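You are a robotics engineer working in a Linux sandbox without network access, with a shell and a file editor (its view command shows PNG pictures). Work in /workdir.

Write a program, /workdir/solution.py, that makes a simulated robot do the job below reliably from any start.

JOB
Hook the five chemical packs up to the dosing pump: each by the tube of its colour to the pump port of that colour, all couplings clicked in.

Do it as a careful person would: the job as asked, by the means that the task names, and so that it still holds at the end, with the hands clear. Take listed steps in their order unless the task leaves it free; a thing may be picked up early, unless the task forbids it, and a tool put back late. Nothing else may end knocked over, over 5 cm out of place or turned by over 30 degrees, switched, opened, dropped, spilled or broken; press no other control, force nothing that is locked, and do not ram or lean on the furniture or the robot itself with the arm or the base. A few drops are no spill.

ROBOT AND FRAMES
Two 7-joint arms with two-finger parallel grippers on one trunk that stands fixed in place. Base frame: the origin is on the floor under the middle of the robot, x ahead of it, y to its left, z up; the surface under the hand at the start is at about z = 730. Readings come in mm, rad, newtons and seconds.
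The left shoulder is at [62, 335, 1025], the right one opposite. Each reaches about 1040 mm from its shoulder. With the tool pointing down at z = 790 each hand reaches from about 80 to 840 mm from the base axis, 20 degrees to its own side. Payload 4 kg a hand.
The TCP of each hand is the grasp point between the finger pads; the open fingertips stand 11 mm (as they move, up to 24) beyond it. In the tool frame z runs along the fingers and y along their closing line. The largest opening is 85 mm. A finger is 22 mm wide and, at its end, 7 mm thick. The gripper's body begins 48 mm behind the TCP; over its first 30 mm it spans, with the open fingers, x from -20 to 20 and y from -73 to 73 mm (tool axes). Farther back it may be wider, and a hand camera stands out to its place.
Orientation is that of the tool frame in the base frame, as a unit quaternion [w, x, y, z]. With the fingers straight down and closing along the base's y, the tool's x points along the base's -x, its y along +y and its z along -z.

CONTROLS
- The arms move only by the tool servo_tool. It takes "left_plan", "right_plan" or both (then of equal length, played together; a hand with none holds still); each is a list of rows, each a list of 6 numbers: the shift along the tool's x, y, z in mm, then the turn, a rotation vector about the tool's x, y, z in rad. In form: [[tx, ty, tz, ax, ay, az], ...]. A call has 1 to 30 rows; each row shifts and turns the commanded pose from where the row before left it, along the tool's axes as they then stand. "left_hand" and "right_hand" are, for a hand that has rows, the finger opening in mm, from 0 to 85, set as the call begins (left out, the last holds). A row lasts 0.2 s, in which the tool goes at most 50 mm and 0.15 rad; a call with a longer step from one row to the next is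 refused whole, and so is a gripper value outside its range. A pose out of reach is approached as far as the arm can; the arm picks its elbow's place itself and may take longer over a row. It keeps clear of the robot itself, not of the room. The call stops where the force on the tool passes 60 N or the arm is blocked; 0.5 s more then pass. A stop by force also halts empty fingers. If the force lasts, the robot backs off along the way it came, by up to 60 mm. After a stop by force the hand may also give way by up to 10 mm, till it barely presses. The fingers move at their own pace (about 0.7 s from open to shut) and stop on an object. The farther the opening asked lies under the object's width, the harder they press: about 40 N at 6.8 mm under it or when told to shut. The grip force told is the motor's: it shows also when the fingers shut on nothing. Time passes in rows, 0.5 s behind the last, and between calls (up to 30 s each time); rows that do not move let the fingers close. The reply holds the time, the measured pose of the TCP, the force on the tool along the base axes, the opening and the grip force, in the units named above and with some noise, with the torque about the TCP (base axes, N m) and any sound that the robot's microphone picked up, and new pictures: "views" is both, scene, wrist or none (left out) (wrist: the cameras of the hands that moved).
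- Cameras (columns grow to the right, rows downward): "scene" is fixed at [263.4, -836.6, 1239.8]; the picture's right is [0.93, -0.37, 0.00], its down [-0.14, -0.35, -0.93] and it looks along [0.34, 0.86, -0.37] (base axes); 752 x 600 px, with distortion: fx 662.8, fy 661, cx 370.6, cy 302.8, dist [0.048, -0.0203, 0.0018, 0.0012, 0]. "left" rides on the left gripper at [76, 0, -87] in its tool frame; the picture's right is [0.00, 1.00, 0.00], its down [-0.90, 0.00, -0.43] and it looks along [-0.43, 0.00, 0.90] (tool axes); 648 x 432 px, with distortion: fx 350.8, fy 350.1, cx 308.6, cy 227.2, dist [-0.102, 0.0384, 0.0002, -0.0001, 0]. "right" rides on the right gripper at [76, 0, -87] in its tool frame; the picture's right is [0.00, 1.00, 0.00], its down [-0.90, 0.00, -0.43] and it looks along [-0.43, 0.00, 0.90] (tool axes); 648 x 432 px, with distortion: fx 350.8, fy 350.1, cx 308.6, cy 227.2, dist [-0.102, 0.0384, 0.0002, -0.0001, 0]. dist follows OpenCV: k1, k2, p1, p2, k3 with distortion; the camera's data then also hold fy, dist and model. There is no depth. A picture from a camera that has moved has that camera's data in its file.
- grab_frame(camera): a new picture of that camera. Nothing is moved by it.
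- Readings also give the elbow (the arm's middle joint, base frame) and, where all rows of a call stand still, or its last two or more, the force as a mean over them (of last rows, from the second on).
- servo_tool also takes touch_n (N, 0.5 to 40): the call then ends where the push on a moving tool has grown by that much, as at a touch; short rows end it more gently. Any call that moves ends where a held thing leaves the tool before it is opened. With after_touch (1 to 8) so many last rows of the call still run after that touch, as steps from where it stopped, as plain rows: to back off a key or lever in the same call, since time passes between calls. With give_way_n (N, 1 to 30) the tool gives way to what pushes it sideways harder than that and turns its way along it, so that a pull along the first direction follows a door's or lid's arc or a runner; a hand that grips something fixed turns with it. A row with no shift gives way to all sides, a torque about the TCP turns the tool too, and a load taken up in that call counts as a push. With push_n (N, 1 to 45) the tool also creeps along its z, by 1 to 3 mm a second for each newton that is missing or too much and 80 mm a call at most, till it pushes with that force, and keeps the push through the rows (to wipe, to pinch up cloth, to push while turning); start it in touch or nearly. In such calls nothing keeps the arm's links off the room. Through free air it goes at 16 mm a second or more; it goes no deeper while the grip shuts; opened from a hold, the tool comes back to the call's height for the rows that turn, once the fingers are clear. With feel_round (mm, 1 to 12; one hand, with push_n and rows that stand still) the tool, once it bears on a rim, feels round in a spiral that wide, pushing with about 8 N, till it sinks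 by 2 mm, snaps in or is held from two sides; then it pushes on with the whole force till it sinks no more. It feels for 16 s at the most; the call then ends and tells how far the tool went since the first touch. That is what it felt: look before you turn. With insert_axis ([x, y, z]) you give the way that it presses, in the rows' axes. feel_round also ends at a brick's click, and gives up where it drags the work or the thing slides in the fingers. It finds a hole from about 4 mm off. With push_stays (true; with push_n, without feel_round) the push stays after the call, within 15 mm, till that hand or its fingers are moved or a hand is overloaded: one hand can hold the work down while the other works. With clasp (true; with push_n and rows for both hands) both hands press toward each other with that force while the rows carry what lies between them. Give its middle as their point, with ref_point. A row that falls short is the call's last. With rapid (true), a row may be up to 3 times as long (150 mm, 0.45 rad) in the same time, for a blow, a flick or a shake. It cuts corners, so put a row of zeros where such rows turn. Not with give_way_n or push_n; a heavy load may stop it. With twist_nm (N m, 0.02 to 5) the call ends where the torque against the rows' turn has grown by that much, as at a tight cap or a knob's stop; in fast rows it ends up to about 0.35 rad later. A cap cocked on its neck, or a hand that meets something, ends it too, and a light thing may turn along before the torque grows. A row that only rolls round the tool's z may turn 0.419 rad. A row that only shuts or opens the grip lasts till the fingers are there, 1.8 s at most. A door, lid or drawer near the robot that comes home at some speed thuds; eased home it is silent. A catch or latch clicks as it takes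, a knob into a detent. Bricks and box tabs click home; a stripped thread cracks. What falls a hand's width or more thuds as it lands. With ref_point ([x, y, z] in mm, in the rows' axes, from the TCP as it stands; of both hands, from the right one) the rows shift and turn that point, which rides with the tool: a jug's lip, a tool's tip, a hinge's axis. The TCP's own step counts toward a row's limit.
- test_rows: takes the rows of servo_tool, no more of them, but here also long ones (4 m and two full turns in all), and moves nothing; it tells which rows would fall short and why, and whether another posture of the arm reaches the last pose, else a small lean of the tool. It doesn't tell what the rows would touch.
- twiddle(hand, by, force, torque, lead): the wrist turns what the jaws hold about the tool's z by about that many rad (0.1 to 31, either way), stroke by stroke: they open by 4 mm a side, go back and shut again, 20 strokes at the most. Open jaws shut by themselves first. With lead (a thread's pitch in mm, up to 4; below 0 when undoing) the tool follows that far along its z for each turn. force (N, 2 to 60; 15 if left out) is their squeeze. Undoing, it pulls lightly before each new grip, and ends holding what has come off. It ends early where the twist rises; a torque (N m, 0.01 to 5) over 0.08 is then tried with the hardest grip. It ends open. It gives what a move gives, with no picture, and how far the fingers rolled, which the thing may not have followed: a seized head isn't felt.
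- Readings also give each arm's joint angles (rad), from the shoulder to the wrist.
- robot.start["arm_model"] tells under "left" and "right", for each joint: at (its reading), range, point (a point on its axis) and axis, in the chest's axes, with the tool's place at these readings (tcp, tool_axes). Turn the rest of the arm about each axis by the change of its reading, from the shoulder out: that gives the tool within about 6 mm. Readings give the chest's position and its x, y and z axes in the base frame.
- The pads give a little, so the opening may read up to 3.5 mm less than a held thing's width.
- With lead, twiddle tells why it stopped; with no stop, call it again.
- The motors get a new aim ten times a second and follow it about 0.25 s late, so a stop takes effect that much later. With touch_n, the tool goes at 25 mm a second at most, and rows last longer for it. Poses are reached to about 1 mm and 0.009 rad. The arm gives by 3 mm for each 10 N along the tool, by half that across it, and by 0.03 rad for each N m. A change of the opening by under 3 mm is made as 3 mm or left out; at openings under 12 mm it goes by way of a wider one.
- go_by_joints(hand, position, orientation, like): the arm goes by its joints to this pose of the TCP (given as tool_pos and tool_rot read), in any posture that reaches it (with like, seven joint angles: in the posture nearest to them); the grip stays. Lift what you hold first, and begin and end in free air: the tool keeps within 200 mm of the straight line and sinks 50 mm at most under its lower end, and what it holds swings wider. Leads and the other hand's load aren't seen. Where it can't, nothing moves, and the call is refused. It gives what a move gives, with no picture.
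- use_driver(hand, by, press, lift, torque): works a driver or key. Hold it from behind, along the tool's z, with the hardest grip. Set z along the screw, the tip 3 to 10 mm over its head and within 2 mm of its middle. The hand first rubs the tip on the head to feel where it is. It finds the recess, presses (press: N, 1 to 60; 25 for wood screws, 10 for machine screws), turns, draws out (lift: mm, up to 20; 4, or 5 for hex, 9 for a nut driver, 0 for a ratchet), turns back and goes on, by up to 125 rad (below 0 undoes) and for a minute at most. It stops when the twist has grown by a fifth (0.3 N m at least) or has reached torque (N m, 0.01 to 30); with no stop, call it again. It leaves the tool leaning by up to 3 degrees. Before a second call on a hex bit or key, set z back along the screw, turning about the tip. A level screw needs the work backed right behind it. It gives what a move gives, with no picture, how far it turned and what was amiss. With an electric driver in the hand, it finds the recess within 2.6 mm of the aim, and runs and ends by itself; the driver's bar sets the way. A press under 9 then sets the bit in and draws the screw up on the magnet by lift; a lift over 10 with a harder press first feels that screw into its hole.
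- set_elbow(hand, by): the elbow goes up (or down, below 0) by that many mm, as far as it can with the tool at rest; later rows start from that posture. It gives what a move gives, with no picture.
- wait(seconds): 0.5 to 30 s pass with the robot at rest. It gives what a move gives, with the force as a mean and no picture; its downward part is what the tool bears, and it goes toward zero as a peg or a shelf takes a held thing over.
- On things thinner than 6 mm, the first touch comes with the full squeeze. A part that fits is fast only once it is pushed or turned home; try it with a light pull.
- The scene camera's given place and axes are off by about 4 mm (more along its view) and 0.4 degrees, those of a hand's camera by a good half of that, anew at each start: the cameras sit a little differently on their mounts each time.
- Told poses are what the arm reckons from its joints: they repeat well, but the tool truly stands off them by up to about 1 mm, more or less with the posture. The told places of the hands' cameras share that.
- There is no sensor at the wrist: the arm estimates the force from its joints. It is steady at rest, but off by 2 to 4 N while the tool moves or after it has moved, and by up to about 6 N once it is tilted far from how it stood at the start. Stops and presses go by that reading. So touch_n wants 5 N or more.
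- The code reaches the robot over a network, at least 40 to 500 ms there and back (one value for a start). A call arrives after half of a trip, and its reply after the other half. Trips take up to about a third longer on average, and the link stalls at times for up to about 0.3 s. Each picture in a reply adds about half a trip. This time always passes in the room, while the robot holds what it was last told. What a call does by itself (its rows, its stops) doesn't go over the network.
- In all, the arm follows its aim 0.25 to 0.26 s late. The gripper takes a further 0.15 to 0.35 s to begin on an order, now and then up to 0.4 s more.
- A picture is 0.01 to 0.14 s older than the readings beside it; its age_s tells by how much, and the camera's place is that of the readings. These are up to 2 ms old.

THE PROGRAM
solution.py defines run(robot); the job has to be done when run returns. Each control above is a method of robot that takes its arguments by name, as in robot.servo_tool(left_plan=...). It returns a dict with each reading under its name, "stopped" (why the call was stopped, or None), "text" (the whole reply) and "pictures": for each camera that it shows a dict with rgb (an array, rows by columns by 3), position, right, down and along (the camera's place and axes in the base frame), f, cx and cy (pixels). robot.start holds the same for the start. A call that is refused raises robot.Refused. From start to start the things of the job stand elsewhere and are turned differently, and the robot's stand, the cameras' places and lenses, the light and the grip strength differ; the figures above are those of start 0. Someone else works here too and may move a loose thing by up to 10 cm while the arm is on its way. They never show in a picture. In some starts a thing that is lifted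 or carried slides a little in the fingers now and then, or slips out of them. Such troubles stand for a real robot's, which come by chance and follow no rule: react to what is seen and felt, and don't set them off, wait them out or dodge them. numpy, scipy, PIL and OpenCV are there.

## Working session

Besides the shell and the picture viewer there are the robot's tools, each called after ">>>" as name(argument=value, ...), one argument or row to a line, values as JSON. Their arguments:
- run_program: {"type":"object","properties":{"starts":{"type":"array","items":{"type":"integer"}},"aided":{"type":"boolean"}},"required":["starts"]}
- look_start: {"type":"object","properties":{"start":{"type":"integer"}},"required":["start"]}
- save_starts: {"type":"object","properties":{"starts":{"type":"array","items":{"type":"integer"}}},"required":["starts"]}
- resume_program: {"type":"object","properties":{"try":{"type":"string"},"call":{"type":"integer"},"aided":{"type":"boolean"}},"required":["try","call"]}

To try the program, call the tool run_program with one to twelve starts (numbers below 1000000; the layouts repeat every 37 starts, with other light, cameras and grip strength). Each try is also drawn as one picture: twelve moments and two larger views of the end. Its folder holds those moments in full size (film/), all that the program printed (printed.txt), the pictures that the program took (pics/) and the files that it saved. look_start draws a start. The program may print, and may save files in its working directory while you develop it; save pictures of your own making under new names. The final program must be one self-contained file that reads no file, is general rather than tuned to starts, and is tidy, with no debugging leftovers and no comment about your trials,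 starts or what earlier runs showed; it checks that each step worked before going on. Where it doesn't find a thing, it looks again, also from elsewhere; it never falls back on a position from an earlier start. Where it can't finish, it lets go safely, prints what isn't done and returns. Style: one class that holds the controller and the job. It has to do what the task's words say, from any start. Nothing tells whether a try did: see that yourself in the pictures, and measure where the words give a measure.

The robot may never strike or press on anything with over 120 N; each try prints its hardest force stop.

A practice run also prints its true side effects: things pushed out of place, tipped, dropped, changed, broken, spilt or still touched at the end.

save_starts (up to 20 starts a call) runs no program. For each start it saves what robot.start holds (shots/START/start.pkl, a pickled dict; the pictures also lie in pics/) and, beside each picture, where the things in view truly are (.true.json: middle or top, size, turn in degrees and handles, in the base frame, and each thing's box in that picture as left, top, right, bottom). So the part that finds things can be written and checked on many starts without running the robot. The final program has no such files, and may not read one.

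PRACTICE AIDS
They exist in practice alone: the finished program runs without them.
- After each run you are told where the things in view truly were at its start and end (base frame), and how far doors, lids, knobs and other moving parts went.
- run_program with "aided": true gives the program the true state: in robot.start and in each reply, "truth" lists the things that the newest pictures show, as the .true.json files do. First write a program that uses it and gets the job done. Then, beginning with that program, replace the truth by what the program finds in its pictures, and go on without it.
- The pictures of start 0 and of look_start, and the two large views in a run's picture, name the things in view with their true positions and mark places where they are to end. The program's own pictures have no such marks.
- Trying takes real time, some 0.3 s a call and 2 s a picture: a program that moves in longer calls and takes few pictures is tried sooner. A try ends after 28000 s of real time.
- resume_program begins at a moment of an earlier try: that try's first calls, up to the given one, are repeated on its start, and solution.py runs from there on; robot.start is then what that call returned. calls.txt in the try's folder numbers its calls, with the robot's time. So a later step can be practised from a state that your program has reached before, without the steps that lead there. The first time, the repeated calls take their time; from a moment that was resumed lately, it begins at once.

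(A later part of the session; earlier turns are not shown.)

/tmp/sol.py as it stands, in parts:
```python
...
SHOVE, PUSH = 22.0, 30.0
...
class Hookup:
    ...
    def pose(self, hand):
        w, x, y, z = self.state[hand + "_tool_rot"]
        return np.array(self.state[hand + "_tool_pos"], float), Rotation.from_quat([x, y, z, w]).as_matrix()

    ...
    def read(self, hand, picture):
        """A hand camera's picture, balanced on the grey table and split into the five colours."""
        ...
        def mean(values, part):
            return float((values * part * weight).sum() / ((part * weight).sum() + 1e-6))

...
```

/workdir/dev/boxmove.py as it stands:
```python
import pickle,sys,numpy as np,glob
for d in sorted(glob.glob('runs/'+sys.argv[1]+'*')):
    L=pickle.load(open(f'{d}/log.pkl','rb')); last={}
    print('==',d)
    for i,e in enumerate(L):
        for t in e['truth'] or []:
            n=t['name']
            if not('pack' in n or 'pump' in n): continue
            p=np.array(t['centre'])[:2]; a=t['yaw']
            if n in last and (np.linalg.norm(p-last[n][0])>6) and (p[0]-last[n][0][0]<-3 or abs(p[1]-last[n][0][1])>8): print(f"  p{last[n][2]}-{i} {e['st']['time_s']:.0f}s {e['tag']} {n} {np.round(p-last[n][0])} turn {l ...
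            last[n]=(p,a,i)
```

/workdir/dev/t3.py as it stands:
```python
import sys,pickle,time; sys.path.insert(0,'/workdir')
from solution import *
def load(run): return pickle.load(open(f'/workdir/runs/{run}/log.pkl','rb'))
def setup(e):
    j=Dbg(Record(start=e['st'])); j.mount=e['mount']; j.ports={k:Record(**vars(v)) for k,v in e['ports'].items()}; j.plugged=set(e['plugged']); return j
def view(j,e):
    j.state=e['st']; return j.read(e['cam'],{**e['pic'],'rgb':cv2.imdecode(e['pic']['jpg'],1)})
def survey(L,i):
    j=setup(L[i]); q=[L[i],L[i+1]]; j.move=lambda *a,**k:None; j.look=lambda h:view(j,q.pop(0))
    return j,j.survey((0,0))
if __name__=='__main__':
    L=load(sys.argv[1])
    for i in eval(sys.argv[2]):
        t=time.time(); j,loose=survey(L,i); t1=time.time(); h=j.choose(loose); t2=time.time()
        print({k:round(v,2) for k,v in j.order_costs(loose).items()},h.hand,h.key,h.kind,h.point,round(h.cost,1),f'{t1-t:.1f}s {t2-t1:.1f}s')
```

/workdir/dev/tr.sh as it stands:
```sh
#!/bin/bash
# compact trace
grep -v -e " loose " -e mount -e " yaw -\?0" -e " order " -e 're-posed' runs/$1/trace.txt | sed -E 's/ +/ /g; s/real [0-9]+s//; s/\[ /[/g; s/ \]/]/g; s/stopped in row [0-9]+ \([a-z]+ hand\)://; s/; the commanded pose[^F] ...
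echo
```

>>> run_program(
  starts=[1022,1023,1024,1025,1026,1027,1028,1029,1030,1031,1032,1033],
  aided=false,
)

```text
start 1022: the program ran to its end; ended at 956 s after 461 calls; force stops 0; side effects: none; picture: runs/029_start1022/film.png
truly, at the start (base frame, mm): red tube middle [452.0, -101.0, 733.0]; red coupling middle [588.0, -43.0, 737.0], turned 101.0 degrees; red coupling middle [600.0, -105.0, 737.0], turned 97.0 degrees; yellow tube middle [460.0, -250.0, 733.0]; yellow coupling middle [603.0, -292.0, 737.0], turned 64.0 degrees; yellow coupling middle [572.0, -346.0, 737.0], turned 61.0 degrees; green tube middle [367.0, 264.0, 733.0]; green coupling middle [514.0, 241.0, 737.0], turned 68.0 degrees; green coupling middle [490.0, 181.0, 737.0], turned 68.0 degrees; blue tube middle [387.0, 14.0, 733.0]; blue coupling middle [521.0, 77.0, 737.0], turned 103.0 degrees; blue coupling middle [536.0, 15.0, 737.0], turned 103.0 degrees; purple tube middle [439.0, -230.0, 737.0]; purple coupling middle [542.0, -126.0, 737.0], turned 115.0 degrees; purple coupling middle [591.0, -198.0, 738.0], turned 117.0 degrees; delimer pack middle [733.0, 118.0, 810.0], turned -91.0 degrees
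truly, at the end (base frame, mm): red tube middle [553.0, 160.0, 752.0]; red coupling middle [674.0, 318.0, 774.0], turned 91.0 degrees; red coupling middle [675.0, 2.0, 775.0], turned 89.0 degrees; yellow tube middle [552.0, 57.0, 755.0]; yellow coupling middle [675.0, 215.0, 775.0], turned 90.0 degrees; yellow coupling middle [675.0, -98.0, 775.0], turned 90.0 degrees; green tube middle [553.0, -39.0, 752.0]; green coupling middle [675.0, 117.0, 775.0], turned 91.0 degrees; green coupling middle [674.0, -198.0, 775.0], turned 87.0 degrees; blue tube middle [545.0, -181.0, 752.0]; blue coupling middle [675.0, -49.0, 775.0], turned 92.0 degrees; blue coupling middle [675.0, -314.0, 775.0], turned 88.0 degrees; purple tube middle [546.0, -287.0, 751.0]; purple coupling middle [675.0, -149.0, 775.0], turned 92.0 degrees; purple coupling middle [675.0, -424.0, 775.0], turned 89.0 degrees; thumb nut middle [479.0, 492.0, 750.0], turned 90.0 degrees
truly, parts that move: waffle iron lid turns from 0 (shut) to 100 (open) degrees: 100 at the start, 100 to 100 on the way, 100 at the end
Trying again: the coupling does not go in

start 1023: the program ran to its end; ended at 893 s after 421 calls; force stops 0; side effects: none; picture: runs/029_start1023/film.png
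truly, at the start (base frame, mm): red tube middle [464.0, -128.0, 733.0]; red coupling middle [584.0, -40.0, 737.0], turned 114.0 degrees; red coupling middle [610.0, -98.0, 737.0], turned 114.0 degrees; yellow tube middle [479.0, -413.0, 733.0]; yellow coupling middle [600.0, -328.0, 737.0], turned 113.0 degrees; yellow coupling middle [625.0, -387.0, 737.0], turned 113.0 degrees; green tube middle [361.0, 100.0, 734.0]; green coupling middle [508.0, 157.0, 743.0], turned 103.0 degrees; green coupling middle [502.0, 71.0, 737.0], turned 95.0 degrees; blue tube middle [462.0, 160.0, 733.0]; blue coupling middle [603.0, 112.0, 737.0], turned 59.0 degrees; blue coupling middle [570.0, 58.0, 737.0], turned 59.0 degrees; purple tube middle [415.0, -264.0, 733.0]; purple coupling middle [528.0, -167.0, 737.0], turned 118.0 degrees; purple coupling middle [558.0, -224.0, 737.0], turned 118.0 degrees; rinse aid pack middle [742.0, -370.0, 810.0], turned -90.0 degrees
truly, at the end (base frame, mm): red tube middle [551.0, 113.0, 752.0]; red coupling middle [674.0, 266.0, 775.0], turned 91.0 degrees; red coupling middle [675.0, -41.0, 775.0], turned 89.0 degrees; yellow tube middle [551.0, 9.0, 755.0]; yellow coupling middle [675.0, 165.0, 775.0], turned 90.0 degrees; yellow coupling middle [675.0, -142.0, 775.0], turned 90.0 degrees; green tube middle [552.0, -84.0, 751.0]; green coupling middle [675.0, 70.0, 775.0], turned 91.0 degrees; green coupling middle [674.0, -241.0, 775.0], turned 87.0 degrees; blue tube middle [546.0, -229.0, 753.0]; blue coupling middle [675.0, -92.0, 775.0], turned 91.0 degrees; blue coupling middle [675.0, -369.0, 775.0], turned 89.0 degrees; purple tube middle [546.0, -328.0, 750.0]; purple coupling middle [675.0, -192.0, 774.0], turned 91.0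 degrees; purple coupling middle [675.0, -464.0, 775.0], turned 89.0 degrees; drive nozzle middle [395.0, 480.0, 746.0], turned 90.0 degrees
truly, parts that move: waffle iron lid turns from 0 (shut) to 100 (open) degrees: 100 at the start, 100 to 100 on the way, 100 at the end

start 1024: the program ran to its end; ended at 1058 s after 468 calls; force stops 0; side effects: none; picture: runs/029_start1024/film.png
truly, at the start (base frame, mm): red tube middle [413.0, -11.0, 733.0]; red coupling middle [529.0, 81.0, 737.0], turned 116.0 degrees; red coupling middle [557.0, 24.0, 737.0], turned 116.0 degrees; yellow tube middle [397.0, -223.0, 733.0]; yellow coupling middle [509.0, -125.0, 737.0], turned 119.0 degrees; yellow coupling middle [539.0, -182.0, 737.0], turned 119.0 degrees; green tube middle [442.0, 301.0, 733.0]; green coupling middle [561.0, 390.0, 737.0], turned 114.0 degrees; green coupling middle [588.0, 331.0, 737.0], turned 114.0 degrees; blue tube middle [402.0, 156.0, 733.0]; blue coupling middle [520.0, 246.0, 737.0], turned 115.0 degrees; blue coupling middle [547.0, 188.0, 737.0], turned 115.0 degrees; purple tube middle [439.0, -94.0, 733.0]; purple coupling middle [573.0, -30.0, 737.0], turned 103.0 degrees; purple coupling middle [587.0, -93.0, 737.0], turned 103.0 degrees
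truly, at the end (base frame, mm): red tube middle [499.0, 309.0, 750.0]; red coupling middle [615.0, 470.0, 774.0], turned 92.0 degrees; red coupling middle [624.0, 151.0, 775.0], turned 87.0 degrees; yellow tube middle [503.0, 206.0, 752.0]; yellow coupling middle [625.0, 364.0, 775.0], turned 92.0 degrees; yellow coupling middle [625.0, 50.0, 775.0], turned 89.0 degrees; green tube middle [504.0, 110.0, 754.0]; green coupling middle [625.0, 270.0, 774.0], turned 91.0 degrees; green coupling middle [625.0, -50.0, 775.0], turned 90.0 degrees; blue tube middle [503.0, -29.0, 762.0]; blue coupling middle [625.0, -170.0, 775.0], turned 89.0 degrees; blue coupling middle [625.0, 99.0, 775.0], turned -151.0 degrees; purple tube middle [496.0, -140.0, 751.0]; purple coupling middle [624.0, -1.0, 775.0], turned 93.0 degrees; purple coupling middle [625.0, -275.0, 775.0], turned 89.0 degrees; detergent pack middle [686.0, 471.0, 810.0], turned -90.0 degrees
truly, parts that move: waffle iron lid turns from 0 (shut) to 100 (open) degrees: 100 at the start, 100 to 100 on the way, 100 at the end; dough press lever turns from 0 (shut) to 66 (open) degrees: -0 at the start, -0 to -0 on the way, -0 at the end
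Trying again: the fingers do not hold what they should

start 1025: the program ran to its end; ended at 828 s after 407 calls; force stops 0; side effects: none; picture: runs/029_start1025/film.png
truly, at the start (base frame, mm): red tube middle [529.0, 147.0, 733.0]; red coupling middle [677.0, 147.0, 737.0], turned 78.0 degrees; red coupling middle [663.0, 84.0, 737.0], turned 78.0 degrees; yellow tube middle [475.0, -251.0, 733.0]; yellow coupling middle [594.0, -163.0, 737.0], turned 114.0 degrees; yellow coupling middle [620.0, -221.0, 737.0], turned 114.0 degrees; green tube middle [505.0, 463.0, 733.0]; green coupling middle [651.0, 437.0, 737.0], turned 68.0 degrees; green coupling middle [627.0, 378.0, 737.0], turned 68.0 degrees; blue tube middle [548.0, 304.0, 733.0]; blue coupling middle [695.0, 322.0, 737.0], turned 85.0 degrees; blue coupling middle [689.0, 258.0, 737.0], turned 85.0 degrees; purple tube middle [524.0, -76.0, 733.0]; purple coupling middle [653.0, -1.0, 737.0], turned 108.0 degrees; purple coupling middle [672.0, -62.0, 737.0], turned 108.0 degrees
truly, at the end (base frame, mm): red tube middle [602.0, 303.0, 752.0]; red coupling middle [725.0, 459.0, 775.0], turned 92.0 degrees; red coupling middle [725.0, 149.0, 775.0], turned 88.0 degrees; yellow tube middle [603.0, 206.0, 754.0]; yellow coupling middle [725.0, 365.0, 775.0], turned 92.0 degrees; yellow coupling middle [725.0, 49.0, 775.0], turned 89.0 degrees; green tube middle [598.0, 107.0, 756.0]; green coupling middle [725.0, -51.0, 775.0], turned -91.0 degrees; green coupling middle [712.0, 268.0, 774.0], turned -88.0 degrees; blue tube middle [594.0, -32.0, 750.0]; blue coupling middle [725.0, 98.0, 775.0], turned 91.0 degrees; blue coupling middle [725.0, -163.0, 775.0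], turned 89.0 degrees; purple tube middle [594.0, -134.0, 753.0]; purple coupling middle [725.0, -2.0, 775.0], turned 91.0 degrees; purple coupling middle [725.0, -265.0, 775.0], turned 89.0 degrees; thumb nut middle [529.0, 642.0, 750.0], turned 90.0 degrees
truly, parts that move: waffle iron lid turns from 0 (shut) to 100 (open) degrees: 100 at the start, 100 to 100 on the way, 100 at the end; dough press lever turns from 0 (shut) to 66 (open) degrees: -0 at the start, -0 to -0 on the way, -0 at the end

start 1026: the program ran to its end; ended at 945 s after 405 calls; force stops 0; side effects: none; picture: runs/029_start1026/film.png
truly, at the start (base frame, mm): red tube middle [431.0, -31.0, 735.0]; red coupling middle [576.0, 11.0, 738.0], turned 95.0 degrees; red coupling middle [575.0, -46.0, 737.0], turned 95.0 degrees; yellow tube middle [478.0, -228.0, 733.0]; yellow coupling middle [627.0, -230.0, 737.0], turned 77.0 degrees; yellow coupling middle [612.0, -293.0, 737.0], turned 77.0 degrees; green tube middle [477.0, 210.0, 733.0]; green coupling middle [589.0, 307.0, 737.0], turned 118.0 degrees; green coupling middle [619.0, 250.0, 737.0], turned 118.0 degrees; blue tube middle [482.0, 52.0, 735.0]; blue coupling middle [609.0, 133.0, 737.0], turned 111.0 degrees; blue coupling middle [625.0, 72.0, 737.0], turned 115.0 degrees; purple tube middle [447.0, -127.0, 733.0]; purple coupling middle [591.0, -134.0, 737.0], turned 76.0 degrees; purple coupling middle [590.0, -156.0, 737.0], turned 86.0 degrees
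truly, at the end (base frame, mm): red tube middle [554.0, 213.0, 752.0]; red coupling middle [675.0, 359.0, 775.0], turned 92.0 degrees; red coupling middle [674.0, 51.0, 774.0], turned 87.0 degrees; yellow tube middle [553.0, 105.0, 751.0]; yellow coupling middle [674.0, 264.0, 775.0], turned 93.0 degrees; yellow coupling middle [675.0, -49.0, 775.0], turned 89.0 degrees; green tube middle [553.0, 11.0, 756.0]; green coupling middle [675.0, 170.0, 775.0], turned 91.0 degrees; green coupling middle [675.0, -150.0, 775.0], turned 90.0 degrees; blue tube middle [545.0, -134.0, 753.0]; blue coupling middle [675.0, 0.0, 775.0], turned 91.0 degrees; blue coupling middle [675.0, -270.0, 775.0], turned 90.0 degrees; purple tube middle [545.0, -234.0, 751.0]; purple coupling middle [675.0, -100.0, 775.0], turned 91.0 degrees; purple coupling middle [675.0, -365.0, 775.0], turned 90.0 degrees; hub spacer middle [556.0, 535.0, 750.0], turned -90.0 degrees
truly, parts that move: waffle iron lid turns from 0 (shut) to 100 (open) degrees: 100 at the start, 100 to 100 on the way, 100 at the end

start 1027: the program ran to its end; ended at 828 s after 383 calls; force stops 0; side effects: none; picture: runs/029_start1027/film.png
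truly, at the start (base frame, mm): red tube middle [465.0, -13.0, 735.0]; red coupling middle [588.0, 67.0, 737.0], turned 111.0 degrees; red coupling middle [608.0, 21.0, 738.0], turned 114.0 degrees; yellow tube middle [484.0, -367.0, 733.0]; yellow coupling middle [595.0, -268.0, 737.0], turned 119.0 degrees; yellow coupling middle [627.0, -324.0, 737.0], turned 119.0 degrees; green tube middle [380.0, 163.0, 733.0]; green coupling middle [479.0, 274.0, 737.0], turned 126.0 degrees; green coupling middle [516.0, 222.0, 737.0], turned 126.0 degrees; blue tube middle [468.0, 191.0, 739.0]; blue coupling middle [612.0, 179.0, 737.0], turned 75.0 degrees; blue coupling middle [596.0, 118.0, 737.0], turned 75.0 degrees; purple tube middle [487.0, -63.0, 734.0]; purple coupling middle [631.0, -53.0, 737.0], turned 80.0 degrees; purple coupling middle [630.0, -107.0, 737.0], turned 84.0 degrees; rinse aid pack middle [742.0, -270.0, 810.0], turned -90.0 degrees
truly, at the end (base frame, mm): red tube middle [552.0, 206.0, 752.0]; red coupling middle [675.0, 360.0, 775.0], turned 91.0 degrees; red coupling middle [675.0, 51.0, 775.0], turned 89.0 degrees; yellow tube middle [552.0, 107.0, 756.0]; yellow coupling middle [675.0, 265.0, 775.0], turned 91.0 degrees; yellow coupling middle [675.0, -49.0, 775.0], turned 89.0 degrees; green tube middle [553.0, 10.0, 759.0]; green coupling middle [675.0, 170.0, 775.0], turned 90.0 degrees; green coupling middle [675.0, -150.0, 775.0], turned 90.0 degrees; blue tube middle [544.0, -133.0, 750.0]; blue coupling middle [675.0, 0.0, 775.0], turned 91.0 degrees; blue coupling middle [675.0, -270.0, 775.0], turned 89.0 degrees; purple tube middle [566.0, -230.0, 759.0]; purple coupling middle [675.0, -100.0, 775.0], turned -89.0 degrees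; purple coupling middle [674.0, -364.0, 774.0], turned -92.0 degrees; rinse jet middle [395.0, 530.0, 746.0], turned 90.0 degrees
truly, parts that move: waffle iron lid turns from 0 (shut) to 100 (open) degrees: 100 at the start, 100 to 100 on the way, 100 at the end

start 1028: the program ran to its end; ended at 1105 s after 489 calls; force stops 0; side effects: none; picture: runs/029_start1028/film.png
truly, at the start (base frame, mm): red tube middle [445.0, 46.0, 733.0]; red coupling middle [592.0, 25.0, 737.0], turned 71.0 degrees; red coupling middle [574.0, -19.0, 737.0], turned 76.0 degrees; yellow tube middle [433.0, -394.0, 733.0]; yellow coupling middle [538.0, -290.0, 737.0], turned 122.0 degrees; yellow coupling middle [573.0, -344.0, 737.0], turned 122.0 degrees; green tube middle [360.0, 301.0, 733.0]; green coupling middle [508.0, 302.0, 737.0], turned 78.0 degrees; green coupling middle [495.0, 239.0, 737.0], turned 78.0 degrees; blue tube middle [405.0, 94.0, 735.0]; blue coupling middle [530.0, 164.0, 737.0], turned 106.0 degrees; blue coupling middle [539.0, 146.0, 738.0], turned 125.0 degrees; purple tube middle [447.0, -167.0, 733.0]; purple coupling middle [595.0, -151.0, 737.0], turned 84.0 degrees; purple coupling middle [588.0, -215.0, 737.0], turned 84.0 degrees; delimer pack middle [742.0, 170.0, 810.0], turned -90.0 degrees
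truly, at the end (base frame, mm): red tube middle [552.0, 217.0, 753.0]; red coupling middle [675.0, 373.0, 775.0], turned 91.0 degrees; red coupling middle [675.0, 61.0, 775.0], turned 89.0 degrees; yellow tube middle [549.0, 113.0, 754.0]; yellow coupling middle [672.0, 265.0, 774.0], turned 90.0 degrees; yellow coupling middle [675.0, -40.0, 775.0], turned 90.0 degrees; green tube middle [553.0, 18.0, 752.0]; green coupling middle [675.0, 169.0, 775.0], turned 92.0 degrees; green coupling middle [674.0, -139.0, 775.0], turned 88.0 degrees; blue tube middle [546.0, -128.0, 755.0]; blue coupling middle [675.0, 10.0, 775.0], turned 92.0 degrees; blue coupling middle [674.0, -269.0, 775.0], turned 88.0 degrees; purple tube middle [543.0, -216.0, 757.0]; purple coupling middle [674.0, -90.0, 774.0], turned 91.0 degrees; purple coupling middle [669.0, -356.0, 774.0], turned 85.0 degrees; rinse jet middle [395.0, 530.0, 746.0], turned 90.0 degrees
truly, parts that move: waffle iron lid turns from 0 (shut) to 100 (open) degrees: 100 at the start, 100 to 100 on the way, 100 at the end
Trying again: the coupling does not go in

start 1029: the program ran to its end; ended at 1359 s after 625 calls; force stops 0; side effects: none; picture: runs/029_start1029/film.png
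truly, at the start (base frame, mm): red tube middle [394.0, 42.0, 733.0]; red coupling middle [528.0, 106.0, 737.0], turned 103.0 degrees; red coupling middle [543.0, 44.0, 737.0], turned 103.0 degrees; yellow tube middle [430.0, -219.0, 733.0]; yellow coupling middle [574.0, -194.0, 737.0], turned 86.0 degrees; yellow coupling middle [575.0, -258.0, 737.0], turned 88.0 degrees; green tube middle [394.0, 335.0, 733.0]; green coupling middle [516.0, 420.0, 737.0], turned 112.0 degrees; green coupling middle [540.0, 361.0, 737.0], turned 112.0 degrees; blue tube middle [387.0, 179.0, 733.0]; blue coupling middle [503.0, 272.0, 737.0], turned 116.0 degrees; blue coupling middle [531.0, 215.0, 737.0], turned 116.0 degrees; purple tube middle [335.0, -57.0, 735.0]; purple coupling middle [469.0, -13.0, 738.0], turned -63.0 degrees; purple coupling middle [465.0, -110.0, 737.0], turned -120.0 degrees; rinse aid pack middle [689.0, -167.0, 810.0], turned -91.0 degrees
truly, at the end (base frame, mm): red tube middle [502.0, 305.0, 752.0]; red coupling middle [625.0, 460.0, 775.0], turned 91.0 degrees; red coupling middle [625.0, 150.0, 775.0], turned 89.0 degrees; yellow tube middle [503.0, 206.0, 754.0]; yellow coupling middle [625.0, 365.0, 775.0], turned 91.0 degrees; yellow coupling middle [625.0, 50.0, 775.0], turned 89.0 degrees; green tube middle [504.0, 110.0, 750.0]; green coupling middle [624.0, 269.0, 775.0], turned 92.0 degrees; green coupling middle [625.0, -49.0, 775.0], turned 88.0 degrees; blue tube middle [495.0, -33.0, 754.0]; blue coupling middle [625.0, 100.0, 775.0], turned 90.0 degrees; blue coupling middle [625.0, -167.0, 775.0], turned 89.0 degrees; purple tube middle [495.0, -132.0, 756.0]; purple coupling middle [624.0, -265.0, 774.0], turned -91.0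 degrees; purple coupling middle [625.0, 0.0, 775.0], turned -89.0 degrees; hub spacer middle [506.0, 635.0, 750.0], turned -90.0 degrees
truly, parts that move: waffle iron lid turns from 0 (shut) to 100 (open) degrees: 100 at the start, 100 to 100 on the way, 100 at the end; dough press lever turns from 0 (shut) to 66 (open) degrees: -0 at the start, -0 to -0 on the way, -0 at the end
Trying again: the coupling does not go in
Trying again: the coupling is harder to get at than it seemed
Trying again: the coupling does not go in

start 1030: the program ran to its end; ended at 1123 s after 527 calls; force stops 0; side effects: none; picture: runs/029_start1030/film.png
truly, at the start (base frame, mm): red tube middle [440.0, -80.0, 733.0]; red coupling middle [557.0, 17.0, 737.0], turned 118.0 degrees; red coupling middle [582.0, -46.0, 737.0], turned 117.0 degrees; yellow tube middle [430.0, -360.0, 733.0]; yellow coupling middle [570.0, -308.0, 737.0], turned 98.0 degrees; yellow coupling middle [578.0, -372.0, 737.0], turned 98.0 degrees; green tube middle [366.0, 220.0, 733.0]; green coupling middle [493.0, 299.0, 737.0], turned 111.0 degrees; green coupling middle [507.0, 248.0, 737.0], turned 115.0 degrees; blue tube middle [423.0, 93.0, 733.0]; blue coupling middle [554.0, 164.0, 737.0], turned 106.0 degrees; blue coupling middle [572.0, 98.0, 737.0], turned 107.0 degrees; purple tube middle [348.0, -107.0, 735.0]; purple coupling middle [507.0, -85.0, 743.0], turned 85.0 degrees; purple coupling middle [455.0, -224.0, 737.0], turned 56.0 degrees; delimer pack middle [678.0, 161.0, 810.0], turned -92.0 degrees
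truly, at the end (base frame, mm): red tube middle [501.0, 212.0, 757.0]; red coupling middle [623.0, 54.0, 774.0], turned -91.0 degrees; red coupling middle [624.0, 367.0, 775.0], turned -88.0 degrees; yellow tube middle [501.0, 114.0, 751.0]; yellow coupling middle [624.0, 265.0, 775.0], turned 92.0 degrees; yellow coupling middle [621.0, -46.0, 775.0], turned 87.0 degrees; green tube middle [496.0, 12.0, 754.0]; green coupling middle [624.0, 160.0, 775.0], turned 93.0 degrees; green coupling middle [616.0, -145.0, 775.0], turned 84.0 degrees; blue tube middle [494.0, -129.0, 753.0]; blue coupling middle [622.0, 3.0, 775.0], turned 90.0 degrees; blue coupling middle [625.0, -264.0, 775.0], turned 89.0 degrees; purple tube middle [493.0, -232.0, 751.0]; purple coupling middle [619.0, -96.0, 775.0], turned 89.0 degrees; purple coupling middle [625.0, -365.0, 775.0], turned 89.0 degrees; hub spacer middle [506.0, 535.0, 750.0], turned -90.0 degrees
truly, parts that move: waffle iron lid turns from 0 (shut) to 100 (open) degrees: 100 at the start, 100 to 100 on the way, 100 at the end
Trying again: the coupling is harder to get at than it seemed
Trying again: the coupling is not where it was
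Trying again: the port is not to be seen

start 1031: the program ran to its end; ended at 963 s after 382 calls; force stops 0; side effects: none; picture: runs/029_start1031/film.png
truly, at the start (base frame, mm): red tube middle [409.0, 90.0, 733.0]; red coupling middle [550.0, 44.0, 737.0], turned 59.0 degrees; red coupling middle [517.0, -11.0, 737.0], turned 59.0 degrees; yellow tube middle [338.0, -262.0, 733.0]; yellow coupling middle [479.0, -217.0, 737.0], turned 95.0 degrees; yellow coupling middle [485.0, -281.0, 737.0], turned 95.0 degrees; green tube middle [368.0, 394.0, 733.0]; green coupling middle [516.0, 391.0, 737.0], turned 76.0 degrees; green coupling middle [501.0, 329.0, 737.0], turned 76.0 degrees; blue tube middle [386.0, 207.0, 733.0]; blue coupling middle [534.0, 196.0, 737.0], turned 74.0 degrees; blue coupling middle [516.0, 135.0, 737.0], turned 73.0 degrees; purple tube middle [418.0, -41.0, 733.0]; purple coupling middle [554.0, -101.0, 737.0], turned 54.0 degrees; purple coupling middle [516.0, -152.0, 737.0], turned 54.0 degrees
truly, at the end (base frame, mm): red tube middle [501.0, 244.0, 759.0]; red coupling middle [619.0, 405.0, 774.0], turned 97.0 degrees; red coupling middle [624.0, 101.0, 774.0], turned 87.0 degrees; yellow tube middle [503.0, 155.0, 753.0]; yellow coupling middle [625.0, 315.0, 775.0], turned 91.0 degrees; yellow coupling middle [625.0, 0.0, 775.0], turned 88.0 degrees; green tube middle [503.0, 60.0, 756.0]; green coupling middle [625.0, 218.0, 775.0], turned 91.0 degrees; green coupling middle [625.0, -100.0, 775.0], turned 90.0 degrees; blue tube middle [495.0, -85.0, 752.0]; blue coupling middle [625.0, 49.0, 775.0], turned 91.0 degrees; blue coupling middle [625.0, -220.0, 775.0], turned 90.0 degrees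; purple tube middle [495.0, -183.0, 750.0]; purple coupling middle [625.0, -50.0, 775.0], turned 91.0 degrees; purple coupling middle [624.0, -316.0, 774.0], turned 89.0 degrees; thumb nut middle [429.0, 592.0, 750.0], turned 90.0 degrees
truly, parts that move: waffle iron lid turns from 0 (shut) to 100 (open) degrees: 100 at the start, 100 to 100 on the way, 100 at the end

start 1032: the program ran to its end; ended at 946 s after 424 calls; force stops 0; side effects: none; picture: runs/029_start1032/film.png
truly, at the start (base frame, mm): red tube middle [427.0, -123.0, 735.0]; red coupling middle [562.0, -75.0, 737.0], turned 96.0 degrees; red coupling middle [580.0, -135.0, 737.0], turned 96.0 degrees; yellow tube middle [471.0, -310.0, 733.0]; yellow coupling middle [618.0, -331.0, 737.0], turned 69.0 degrees; yellow coupling middle [596.0, -391.0, 737.0], turned 69.0 degrees; green tube middle [410.0, 196.0, 733.0]; green coupling middle [547.0, 252.0, 737.0], turned 100.0 degrees; green coupling middle [558.0, 189.0, 737.0], turned 100.0 degrees; blue tube middle [378.0, -25.0, 733.0]; blue coupling middle [512.0, 38.0, 737.0], turned 103.0 degrees; blue coupling middle [527.0, -24.0, 737.0], turned 103.0 degrees; purple tube middle [412.0, -215.0, 733.0]; purple coupling middle [557.0, -239.0, 737.0], turned 71.0 degrees; purple coupling middle [543.0, -281.0, 737.0], turned 71.0 degrees
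truly, at the end (base frame, mm): red tube middle [551.0, 105.0, 752.0]; red coupling middle [675.0, 259.0, 775.0], turned 92.0 degrees; red coupling middle [675.0, -48.0, 775.0], turned 89.0 degrees; yellow tube middle [552.0, 8.0, 752.0]; yellow coupling middle [675.0, 165.0, 775.0], turned 91.0 degrees; yellow coupling middle [674.0, -148.0, 775.0], turned 88.0 degrees; green tube middle [553.0, -89.0, 755.0]; green coupling middle [675.0, 69.0, 775.0], turned 91.0 degrees; green coupling middle [675.0, -248.0, 775.0], turned 90.0 degrees; blue tube middle [546.0, -238.0, 753.0]; blue coupling middle [674.0, -98.0, 774.0], turned 91.0 degrees; blue coupling middle [675.0, -370.0, 775.0], turned 90.0 degrees; purple tube middle [546.0, -337.0, 751.0]; purple coupling middle [674.0, -199.0, 775.0], turned 92.0 degrees; purple coupling middle [675.0, -470.0, 775.0], turned 89.0 degrees; drive nozzle middle [395.0, 480.0, 746.0], turned 90.0 degrees
truly, parts that move: waffle iron lid turns from 0 (shut) to 100 (open) degrees: 100 at the start, 100 to 100 on the way, 100 at the end

start 1033: the program ran to its end; ended at 956 s after 429 calls; force stops 0; side effects: none; picture: runs/029_start1033/film.png
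truly, at the start (base frame, mm): red tube middle [441.0, 0.0, 733.0]; red coupling middle [557.0, 95.0, 737.0], turned 119.0 degrees; red coupling middle [580.0, 41.0, 737.0], turned 118.0 degrees; yellow tube middle [453.0, -359.0, 733.0]; yellow coupling middle [551.0, -249.0, 737.0], turned 126.0 degrees; yellow coupling middle [589.0, -300.0, 737.0], turned 126.0 degrees; green tube middle [412.0, 316.0, 733.0]; green coupling middle [551.0, 367.0, 737.0], turned 98.0 degrees; green coupling middle [560.0, 304.0, 737.0], turned 98.0 degrees; blue tube middle [367.0, 205.0, 733.0]; blue coupling middle [512.0, 176.0, 737.0], turned 66.0 degrees; blue coupling middle [486.0, 117.0, 737.0], turned 66.0 degrees; purple tube middle [394.0, -110.0, 734.0]; purple coupling middle [533.0, -125.0, 738.0], turned 73.0 degrees; purple coupling middle [538.0, -102.0, 738.0], turned 101.0 degrees; rinse aid pack middle [692.0, -220.0, 810.0], turned -90.0 degrees
truly, at the end (base frame, mm): red tube middle [502.0, 255.0, 753.0]; red coupling middle [624.0, 410.0, 775.0], turned 91.0 degrees; red coupling middle [625.0, 101.0, 775.0], turned 88.0 degrees; yellow tube middle [502.0, 157.0, 755.0]; yellow coupling middle [625.0, 315.0, 775.0], turned 91.0 degrees; yellow coupling middle [625.0, 1.0, 775.0], turned 88.0 degrees; green tube middle [503.0, 61.0, 752.0]; green coupling middle [624.0, 219.0, 775.0], turned 93.0 degrees; green coupling middle [625.0, -99.0, 775.0], turned 87.0 degrees; blue tube middle [496.0, -84.0, 750.0]; blue coupling middle [625.0, 50.0, 775.0], turned 91.0 degrees; blue coupling middle [625.0, -219.0, 775.0], turned 89.0 degrees; purple tube middle [518.0, -181.0, 758.0]; purple coupling middle [624.0, -50.0, 774.0], turned -88.0 degrees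; purple coupling middle [624.0, -314.0, 774.0], turned -92.0 degrees; hub spacer middle [506.0, 585.0, 750.0], turned -90.0 degrees
```

```bash
cd /workdir; python3 - <<'E'
import glob,cv2,numpy as np
fs=sorted(glob.glob('runs/029_start1024/pics/*.png'))[-6:]
ims=[np.ascontiguousarray(cv2.imread(f)[::-1,::-1]) for f in fs]
cv2.imwrite('v/a.png',np.vstack([np.hstack(ims[:3]),np.hstack(ims[3:])]))
E
cat > dev/vz.py <<'E'
import sys,glob,re; sys.path.insert(0,'/workdir/dev')
from t3 import *
rows=[]
for d in sorted(glob.glob('runs/02[68]_start*')+glob.glob('runs/03*_start*')):
    try: L=load(d[5:])
    except FileNotFoundError: continue
    res={int(m.group(1))-1:(m.group(2)=='True',m.group(3)) for m in re.finditer(r'p(\d+)\]\s+PUSH \(\d\) (\w+) end (.*)',open(d+'/trace.txt').read())}
    n=0
    for i,e in enumerate(L):
        if e['tag']=='take': n=0
        if e['tag']!='line_up' or i not in res or not e['truth']: continue
        n+=1
        j=setup(e); j.state=e['st']; tcp,tool=j.pose(e['cam']); h=Record(**e['hold'])
        me=[t for t in e['truth'] if t['name']==h.key[0]+' coupling' and np.linalg.norm(np.array(t['centre'])-tcp)<45]
        if not me: continue
        me=me[0]; c=tcp+tool@h.centre
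        rows.append((d[5:],i,n,res[i][0],me['centre'][2]-775,np.mean(me['foot_top_z'])-775,me['tilt']-90,(me['yaw']%180)-90,me['centre'][0]-c[0],np.degrees(h.coupling['pitch']),np.degrees(h.lean),res[i][1]))
for r in rows:
    if not r[3] or r[2]>1 or abs(r[4])>1.5 or abs(r[6])>4: print(r[0][9:],r[0][1:3],r[1],'n',r[2],'OK ' if r[3] else 'NO ','dz %.0f %.1f tilt %.0f yaw %.0f dx %.1f | p %.0f lean %.0f'%r[4:11],r[11])
a=np.array([r[4:11] for r in rows if r[3]]); print(len(a),a.mean(0),a.std(0))
E
python3 dev/vz.py
```

```text
Traceback (most recent call last):
  File "/workdir/dev/vz.py", line 13, in <module>
    j=setup(e); j.state=e['st']; tcp,tool=j.pose(e['cam']); h=Record(**e['hold'])
  File "/workdir/dev/t3.py", line 5, in setup
    j=Dbg(Record(start=e['st'])); j.mount=e['mount']; j.ports={k:Record(**vars(v)) for k,v in e['ports'].items()}; j.plugged=set(e['plugged']); return j
      ^^^
NameError: name 'Dbg' is not defined
```

View /workdir/v/a.png

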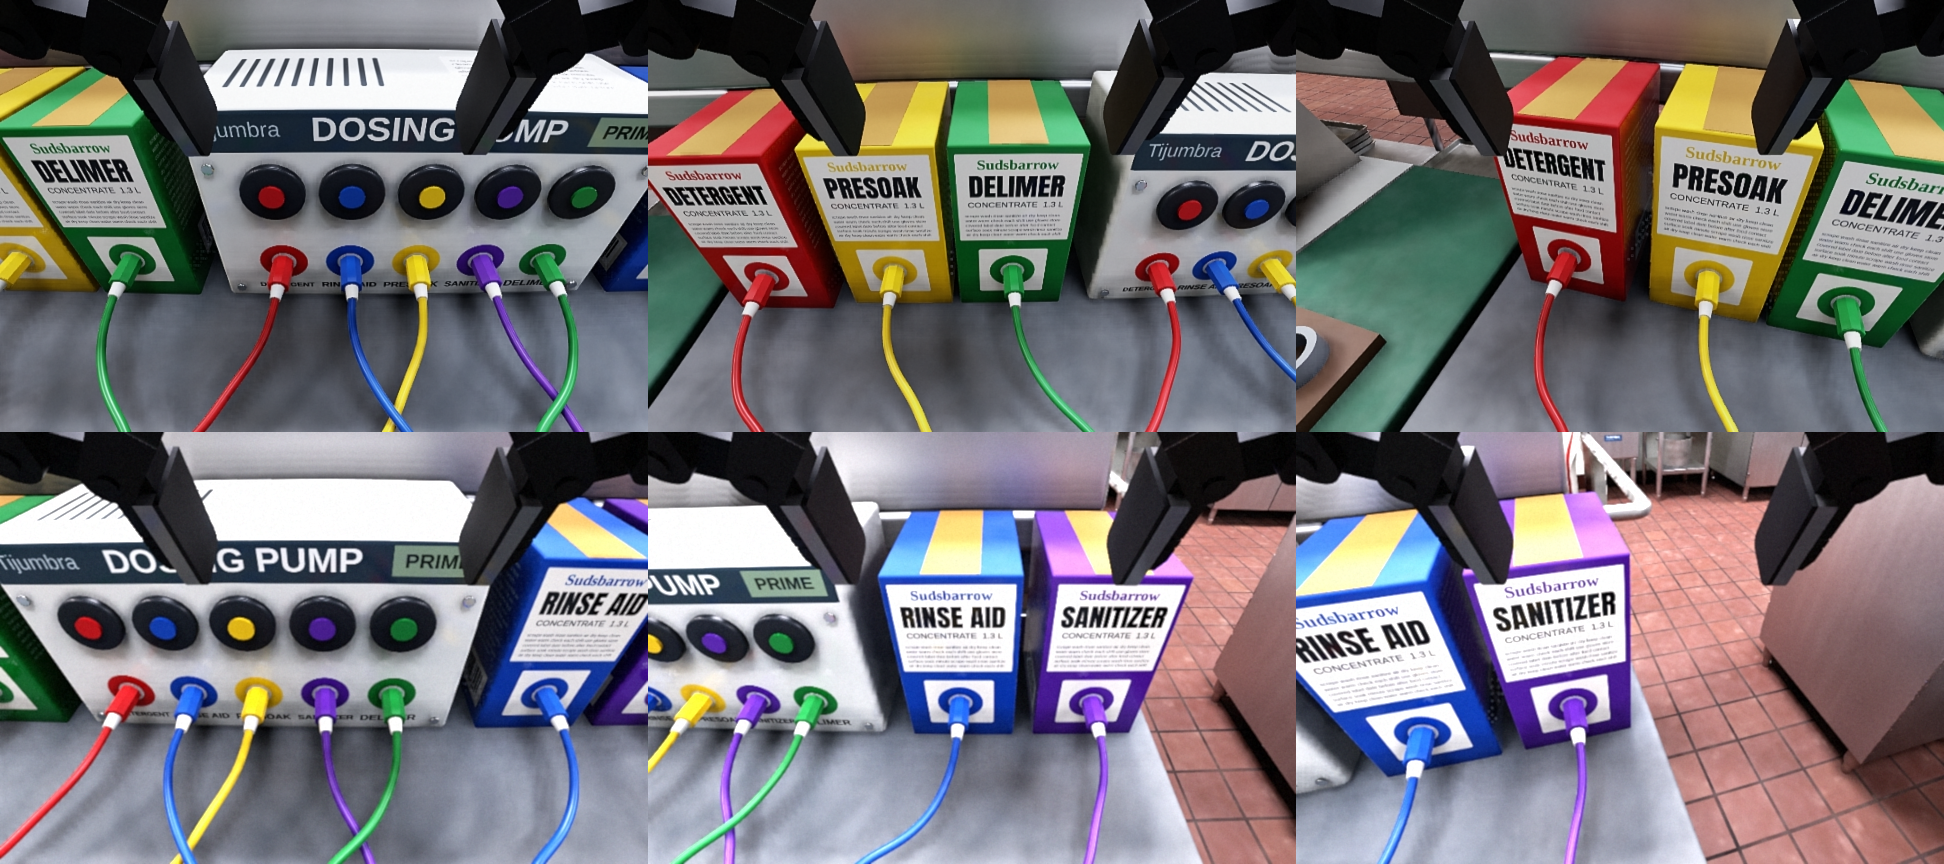

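```bash
cd /workdir && cmp solution.py dev/final_v2.py && echo same && wc -l solution.py && python3 -m py_compile solution.py && echo compiles && grep -n "^class \|^def \|^import\|^from" solution.py; grep -n -i "truth\|open(\|pickle\|debug\|imwrite\|\.save(" solution.py; ls; ls -d */ | head; ls runs 2>/dev/null | tail -15
```

```text
same
1271 solution.py
compiles
9:import itertools
10:import math
11:from types import SimpleNamespace as Record
13:import cv2
14:import numpy as np
15:from scipy.optimize import least_squares
16:from scipy.spatial.transform import Rotation
88:def unit(vector):
92:def wrap(angle):
96:def ramp(value, low, high):
101:def heading(yaw, pitch=0.0):
105:def turn(axis, angle):
109:def attitude(yaw, tilt, roll=0.0):
114:def backed(pose, distance):
119:def mounted(view, mount):
125:def project(view, points):
138:def rays(view, pixels):
145:def at_height(view, pixels, height):
151:def sample(image, pixels):
158:def paint(image, pixels, value):
163:def pixels_within(view, outline):
170:def prism(centre, axis, ends):
178:def resting(pitch):
183:def coverage(outline, pixels):
192:def cells(points):
197:def row_heading(places):
203:def patch(alongs, acrosses):
208:def placed(centre, yaw, offsets):
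213:class Setback(Exception):
217:class Hookup:
1270:def run(robot):
__pycache__
dev
pics
runs
shots
solution.py
start0
v
__pycache__/
dev/
pics/
runs/
shots/
start0/
v/
028_start1020
028_start1021
028_start1072
029_start1022
029_start1023
029_start1024
029_start1025
029_start1026
029_start1027
029_start1028
029_start1029
029_start1030
029_start1031
029_start1032
029_start1033
```

```bash
cd /workdir && cat dev/ab.sh; echo ----; timeout 200 bash dev/ab.sh 029 2>&1 | tail -120; echo ----; timeout 100 python3 dev/boxmove.py 029 2>&1 | tail -30
```

```text
#!/bin/bash
# only the irregular steps of a batch
for d in runs/$1*; do n=$(basename $d); echo "== $n $(grep ADV $d/trace.txt | sed -E "s/.*\('(.)[a-z]*'.*/\1/" | tr -d '\n')"; dev/tr.sh $n | grep -E "FAIL|PUSH|SHORT|servo|touch| d0 |Trace|p[0-9]+\].*SQUARE" | sed -E 's/\|hang bend [-0-9.]+ side [-0-9.]+ yaw/|hang/; s/ spot//; s/tilted/T/g; s/PUSH//g; s/ snap end//g' | cut -c1-${2:-230}; done
----
grep: runs/029_start1022/trace.txt: No such file or directory
== 029_start1022 
grep: runs/029_start1022/trace.txt: No such file or directory
grep: runs/029_start1023/trace.txt: No such file or directory
== 029_start1023 
grep: runs/029_start1023/trace.txt: No such file or directory
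grep: runs/029_start1024/trace.txt: No such file or directory
== 029_start1024 
grep: runs/029_start1024/trace.txt: No such file or directory
grep: runs/029_start1025/trace.txt: No such file or directory
== 029_start1025 
grep: runs/029_start1025/trace.txt: No such file or directory
grep: runs/029_start1026/trace.txt: No such file or directory
== 029_start1026 
grep: runs/029_start1026/trace.txt: No such file or directory
grep: runs/029_start1027/trace.txt: No such file or directory
== 029_start1027 
grep: runs/029_start1027/trace.txt: No such file or directory
grep: runs/029_start1028/trace.txt: No such file or directory
== 029_start1028 
grep: runs/029_start1028/trace.txt: No such file or directory
grep: runs/029_start1029/trace.txt: No such file or directory
== 029_start1029 
grep: runs/029_start1029/trace.txt: No such file or directory
grep: runs/029_start1030/trace.txt: No such file or directory
== 029_start1030 
grep: runs/029_start1030/trace.txt: No such file or directory
grep: runs/029_start1031/trace.txt: No such file or directory
== 029_start1031 
grep: runs/029_start1031/trace.txt: No such file or directory
grep: runs/029_start1032/trace.txt: No such file or directory
== 029_start1032 
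grep: runs/029_start1032/trace.txt: No such file or directory
grep: runs/029_start1033/trace.txt: No such file or directory
== 029_start1033 
grep: runs/029_start1033/trace.txt: No such file or directory
----
Traceback (most recent call last):
  File "/workdir/dev/boxmove.py", line 3, in <module>
    L=pickle.load(open(f'{d}/log.pkl','rb')); last={}
                  ~~~~^^^^^^^^^^^^^^^^^^^^^
FileNotFoundError: [Errno 2] No such file or directory: 'runs/029_start1022/log.pkl'
```

```bash
cd /workdir && for d in runs/029_*; do echo "== $d"; cat $d/printed.txt; done; cmp solution.py dev/final_v2.py && echo unchanged
```

```text
== runs/029_start1022
Trying again: the coupling does not go in
== runs/029_start1023
== runs/029_start1024
Trying again: the fingers do not hold what they should
== runs/029_start1025
== runs/029_start1026
== runs/029_start1027
== runs/029_start1028
Trying again: the coupling does not go in
== runs/029_start1029
Trying again: the coupling does not go in
Trying again: the coupling is harder to get at than it seemed
Trying again: the coupling does not go in
== runs/029_start1030
Trying again: the coupling is harder to get at than it seemed
Trying again: the coupling is not where it was
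Trying again: the port is not to be seen
== runs/029_start1031
== runs/029_start1032
== runs/029_start1033
unchanged
```

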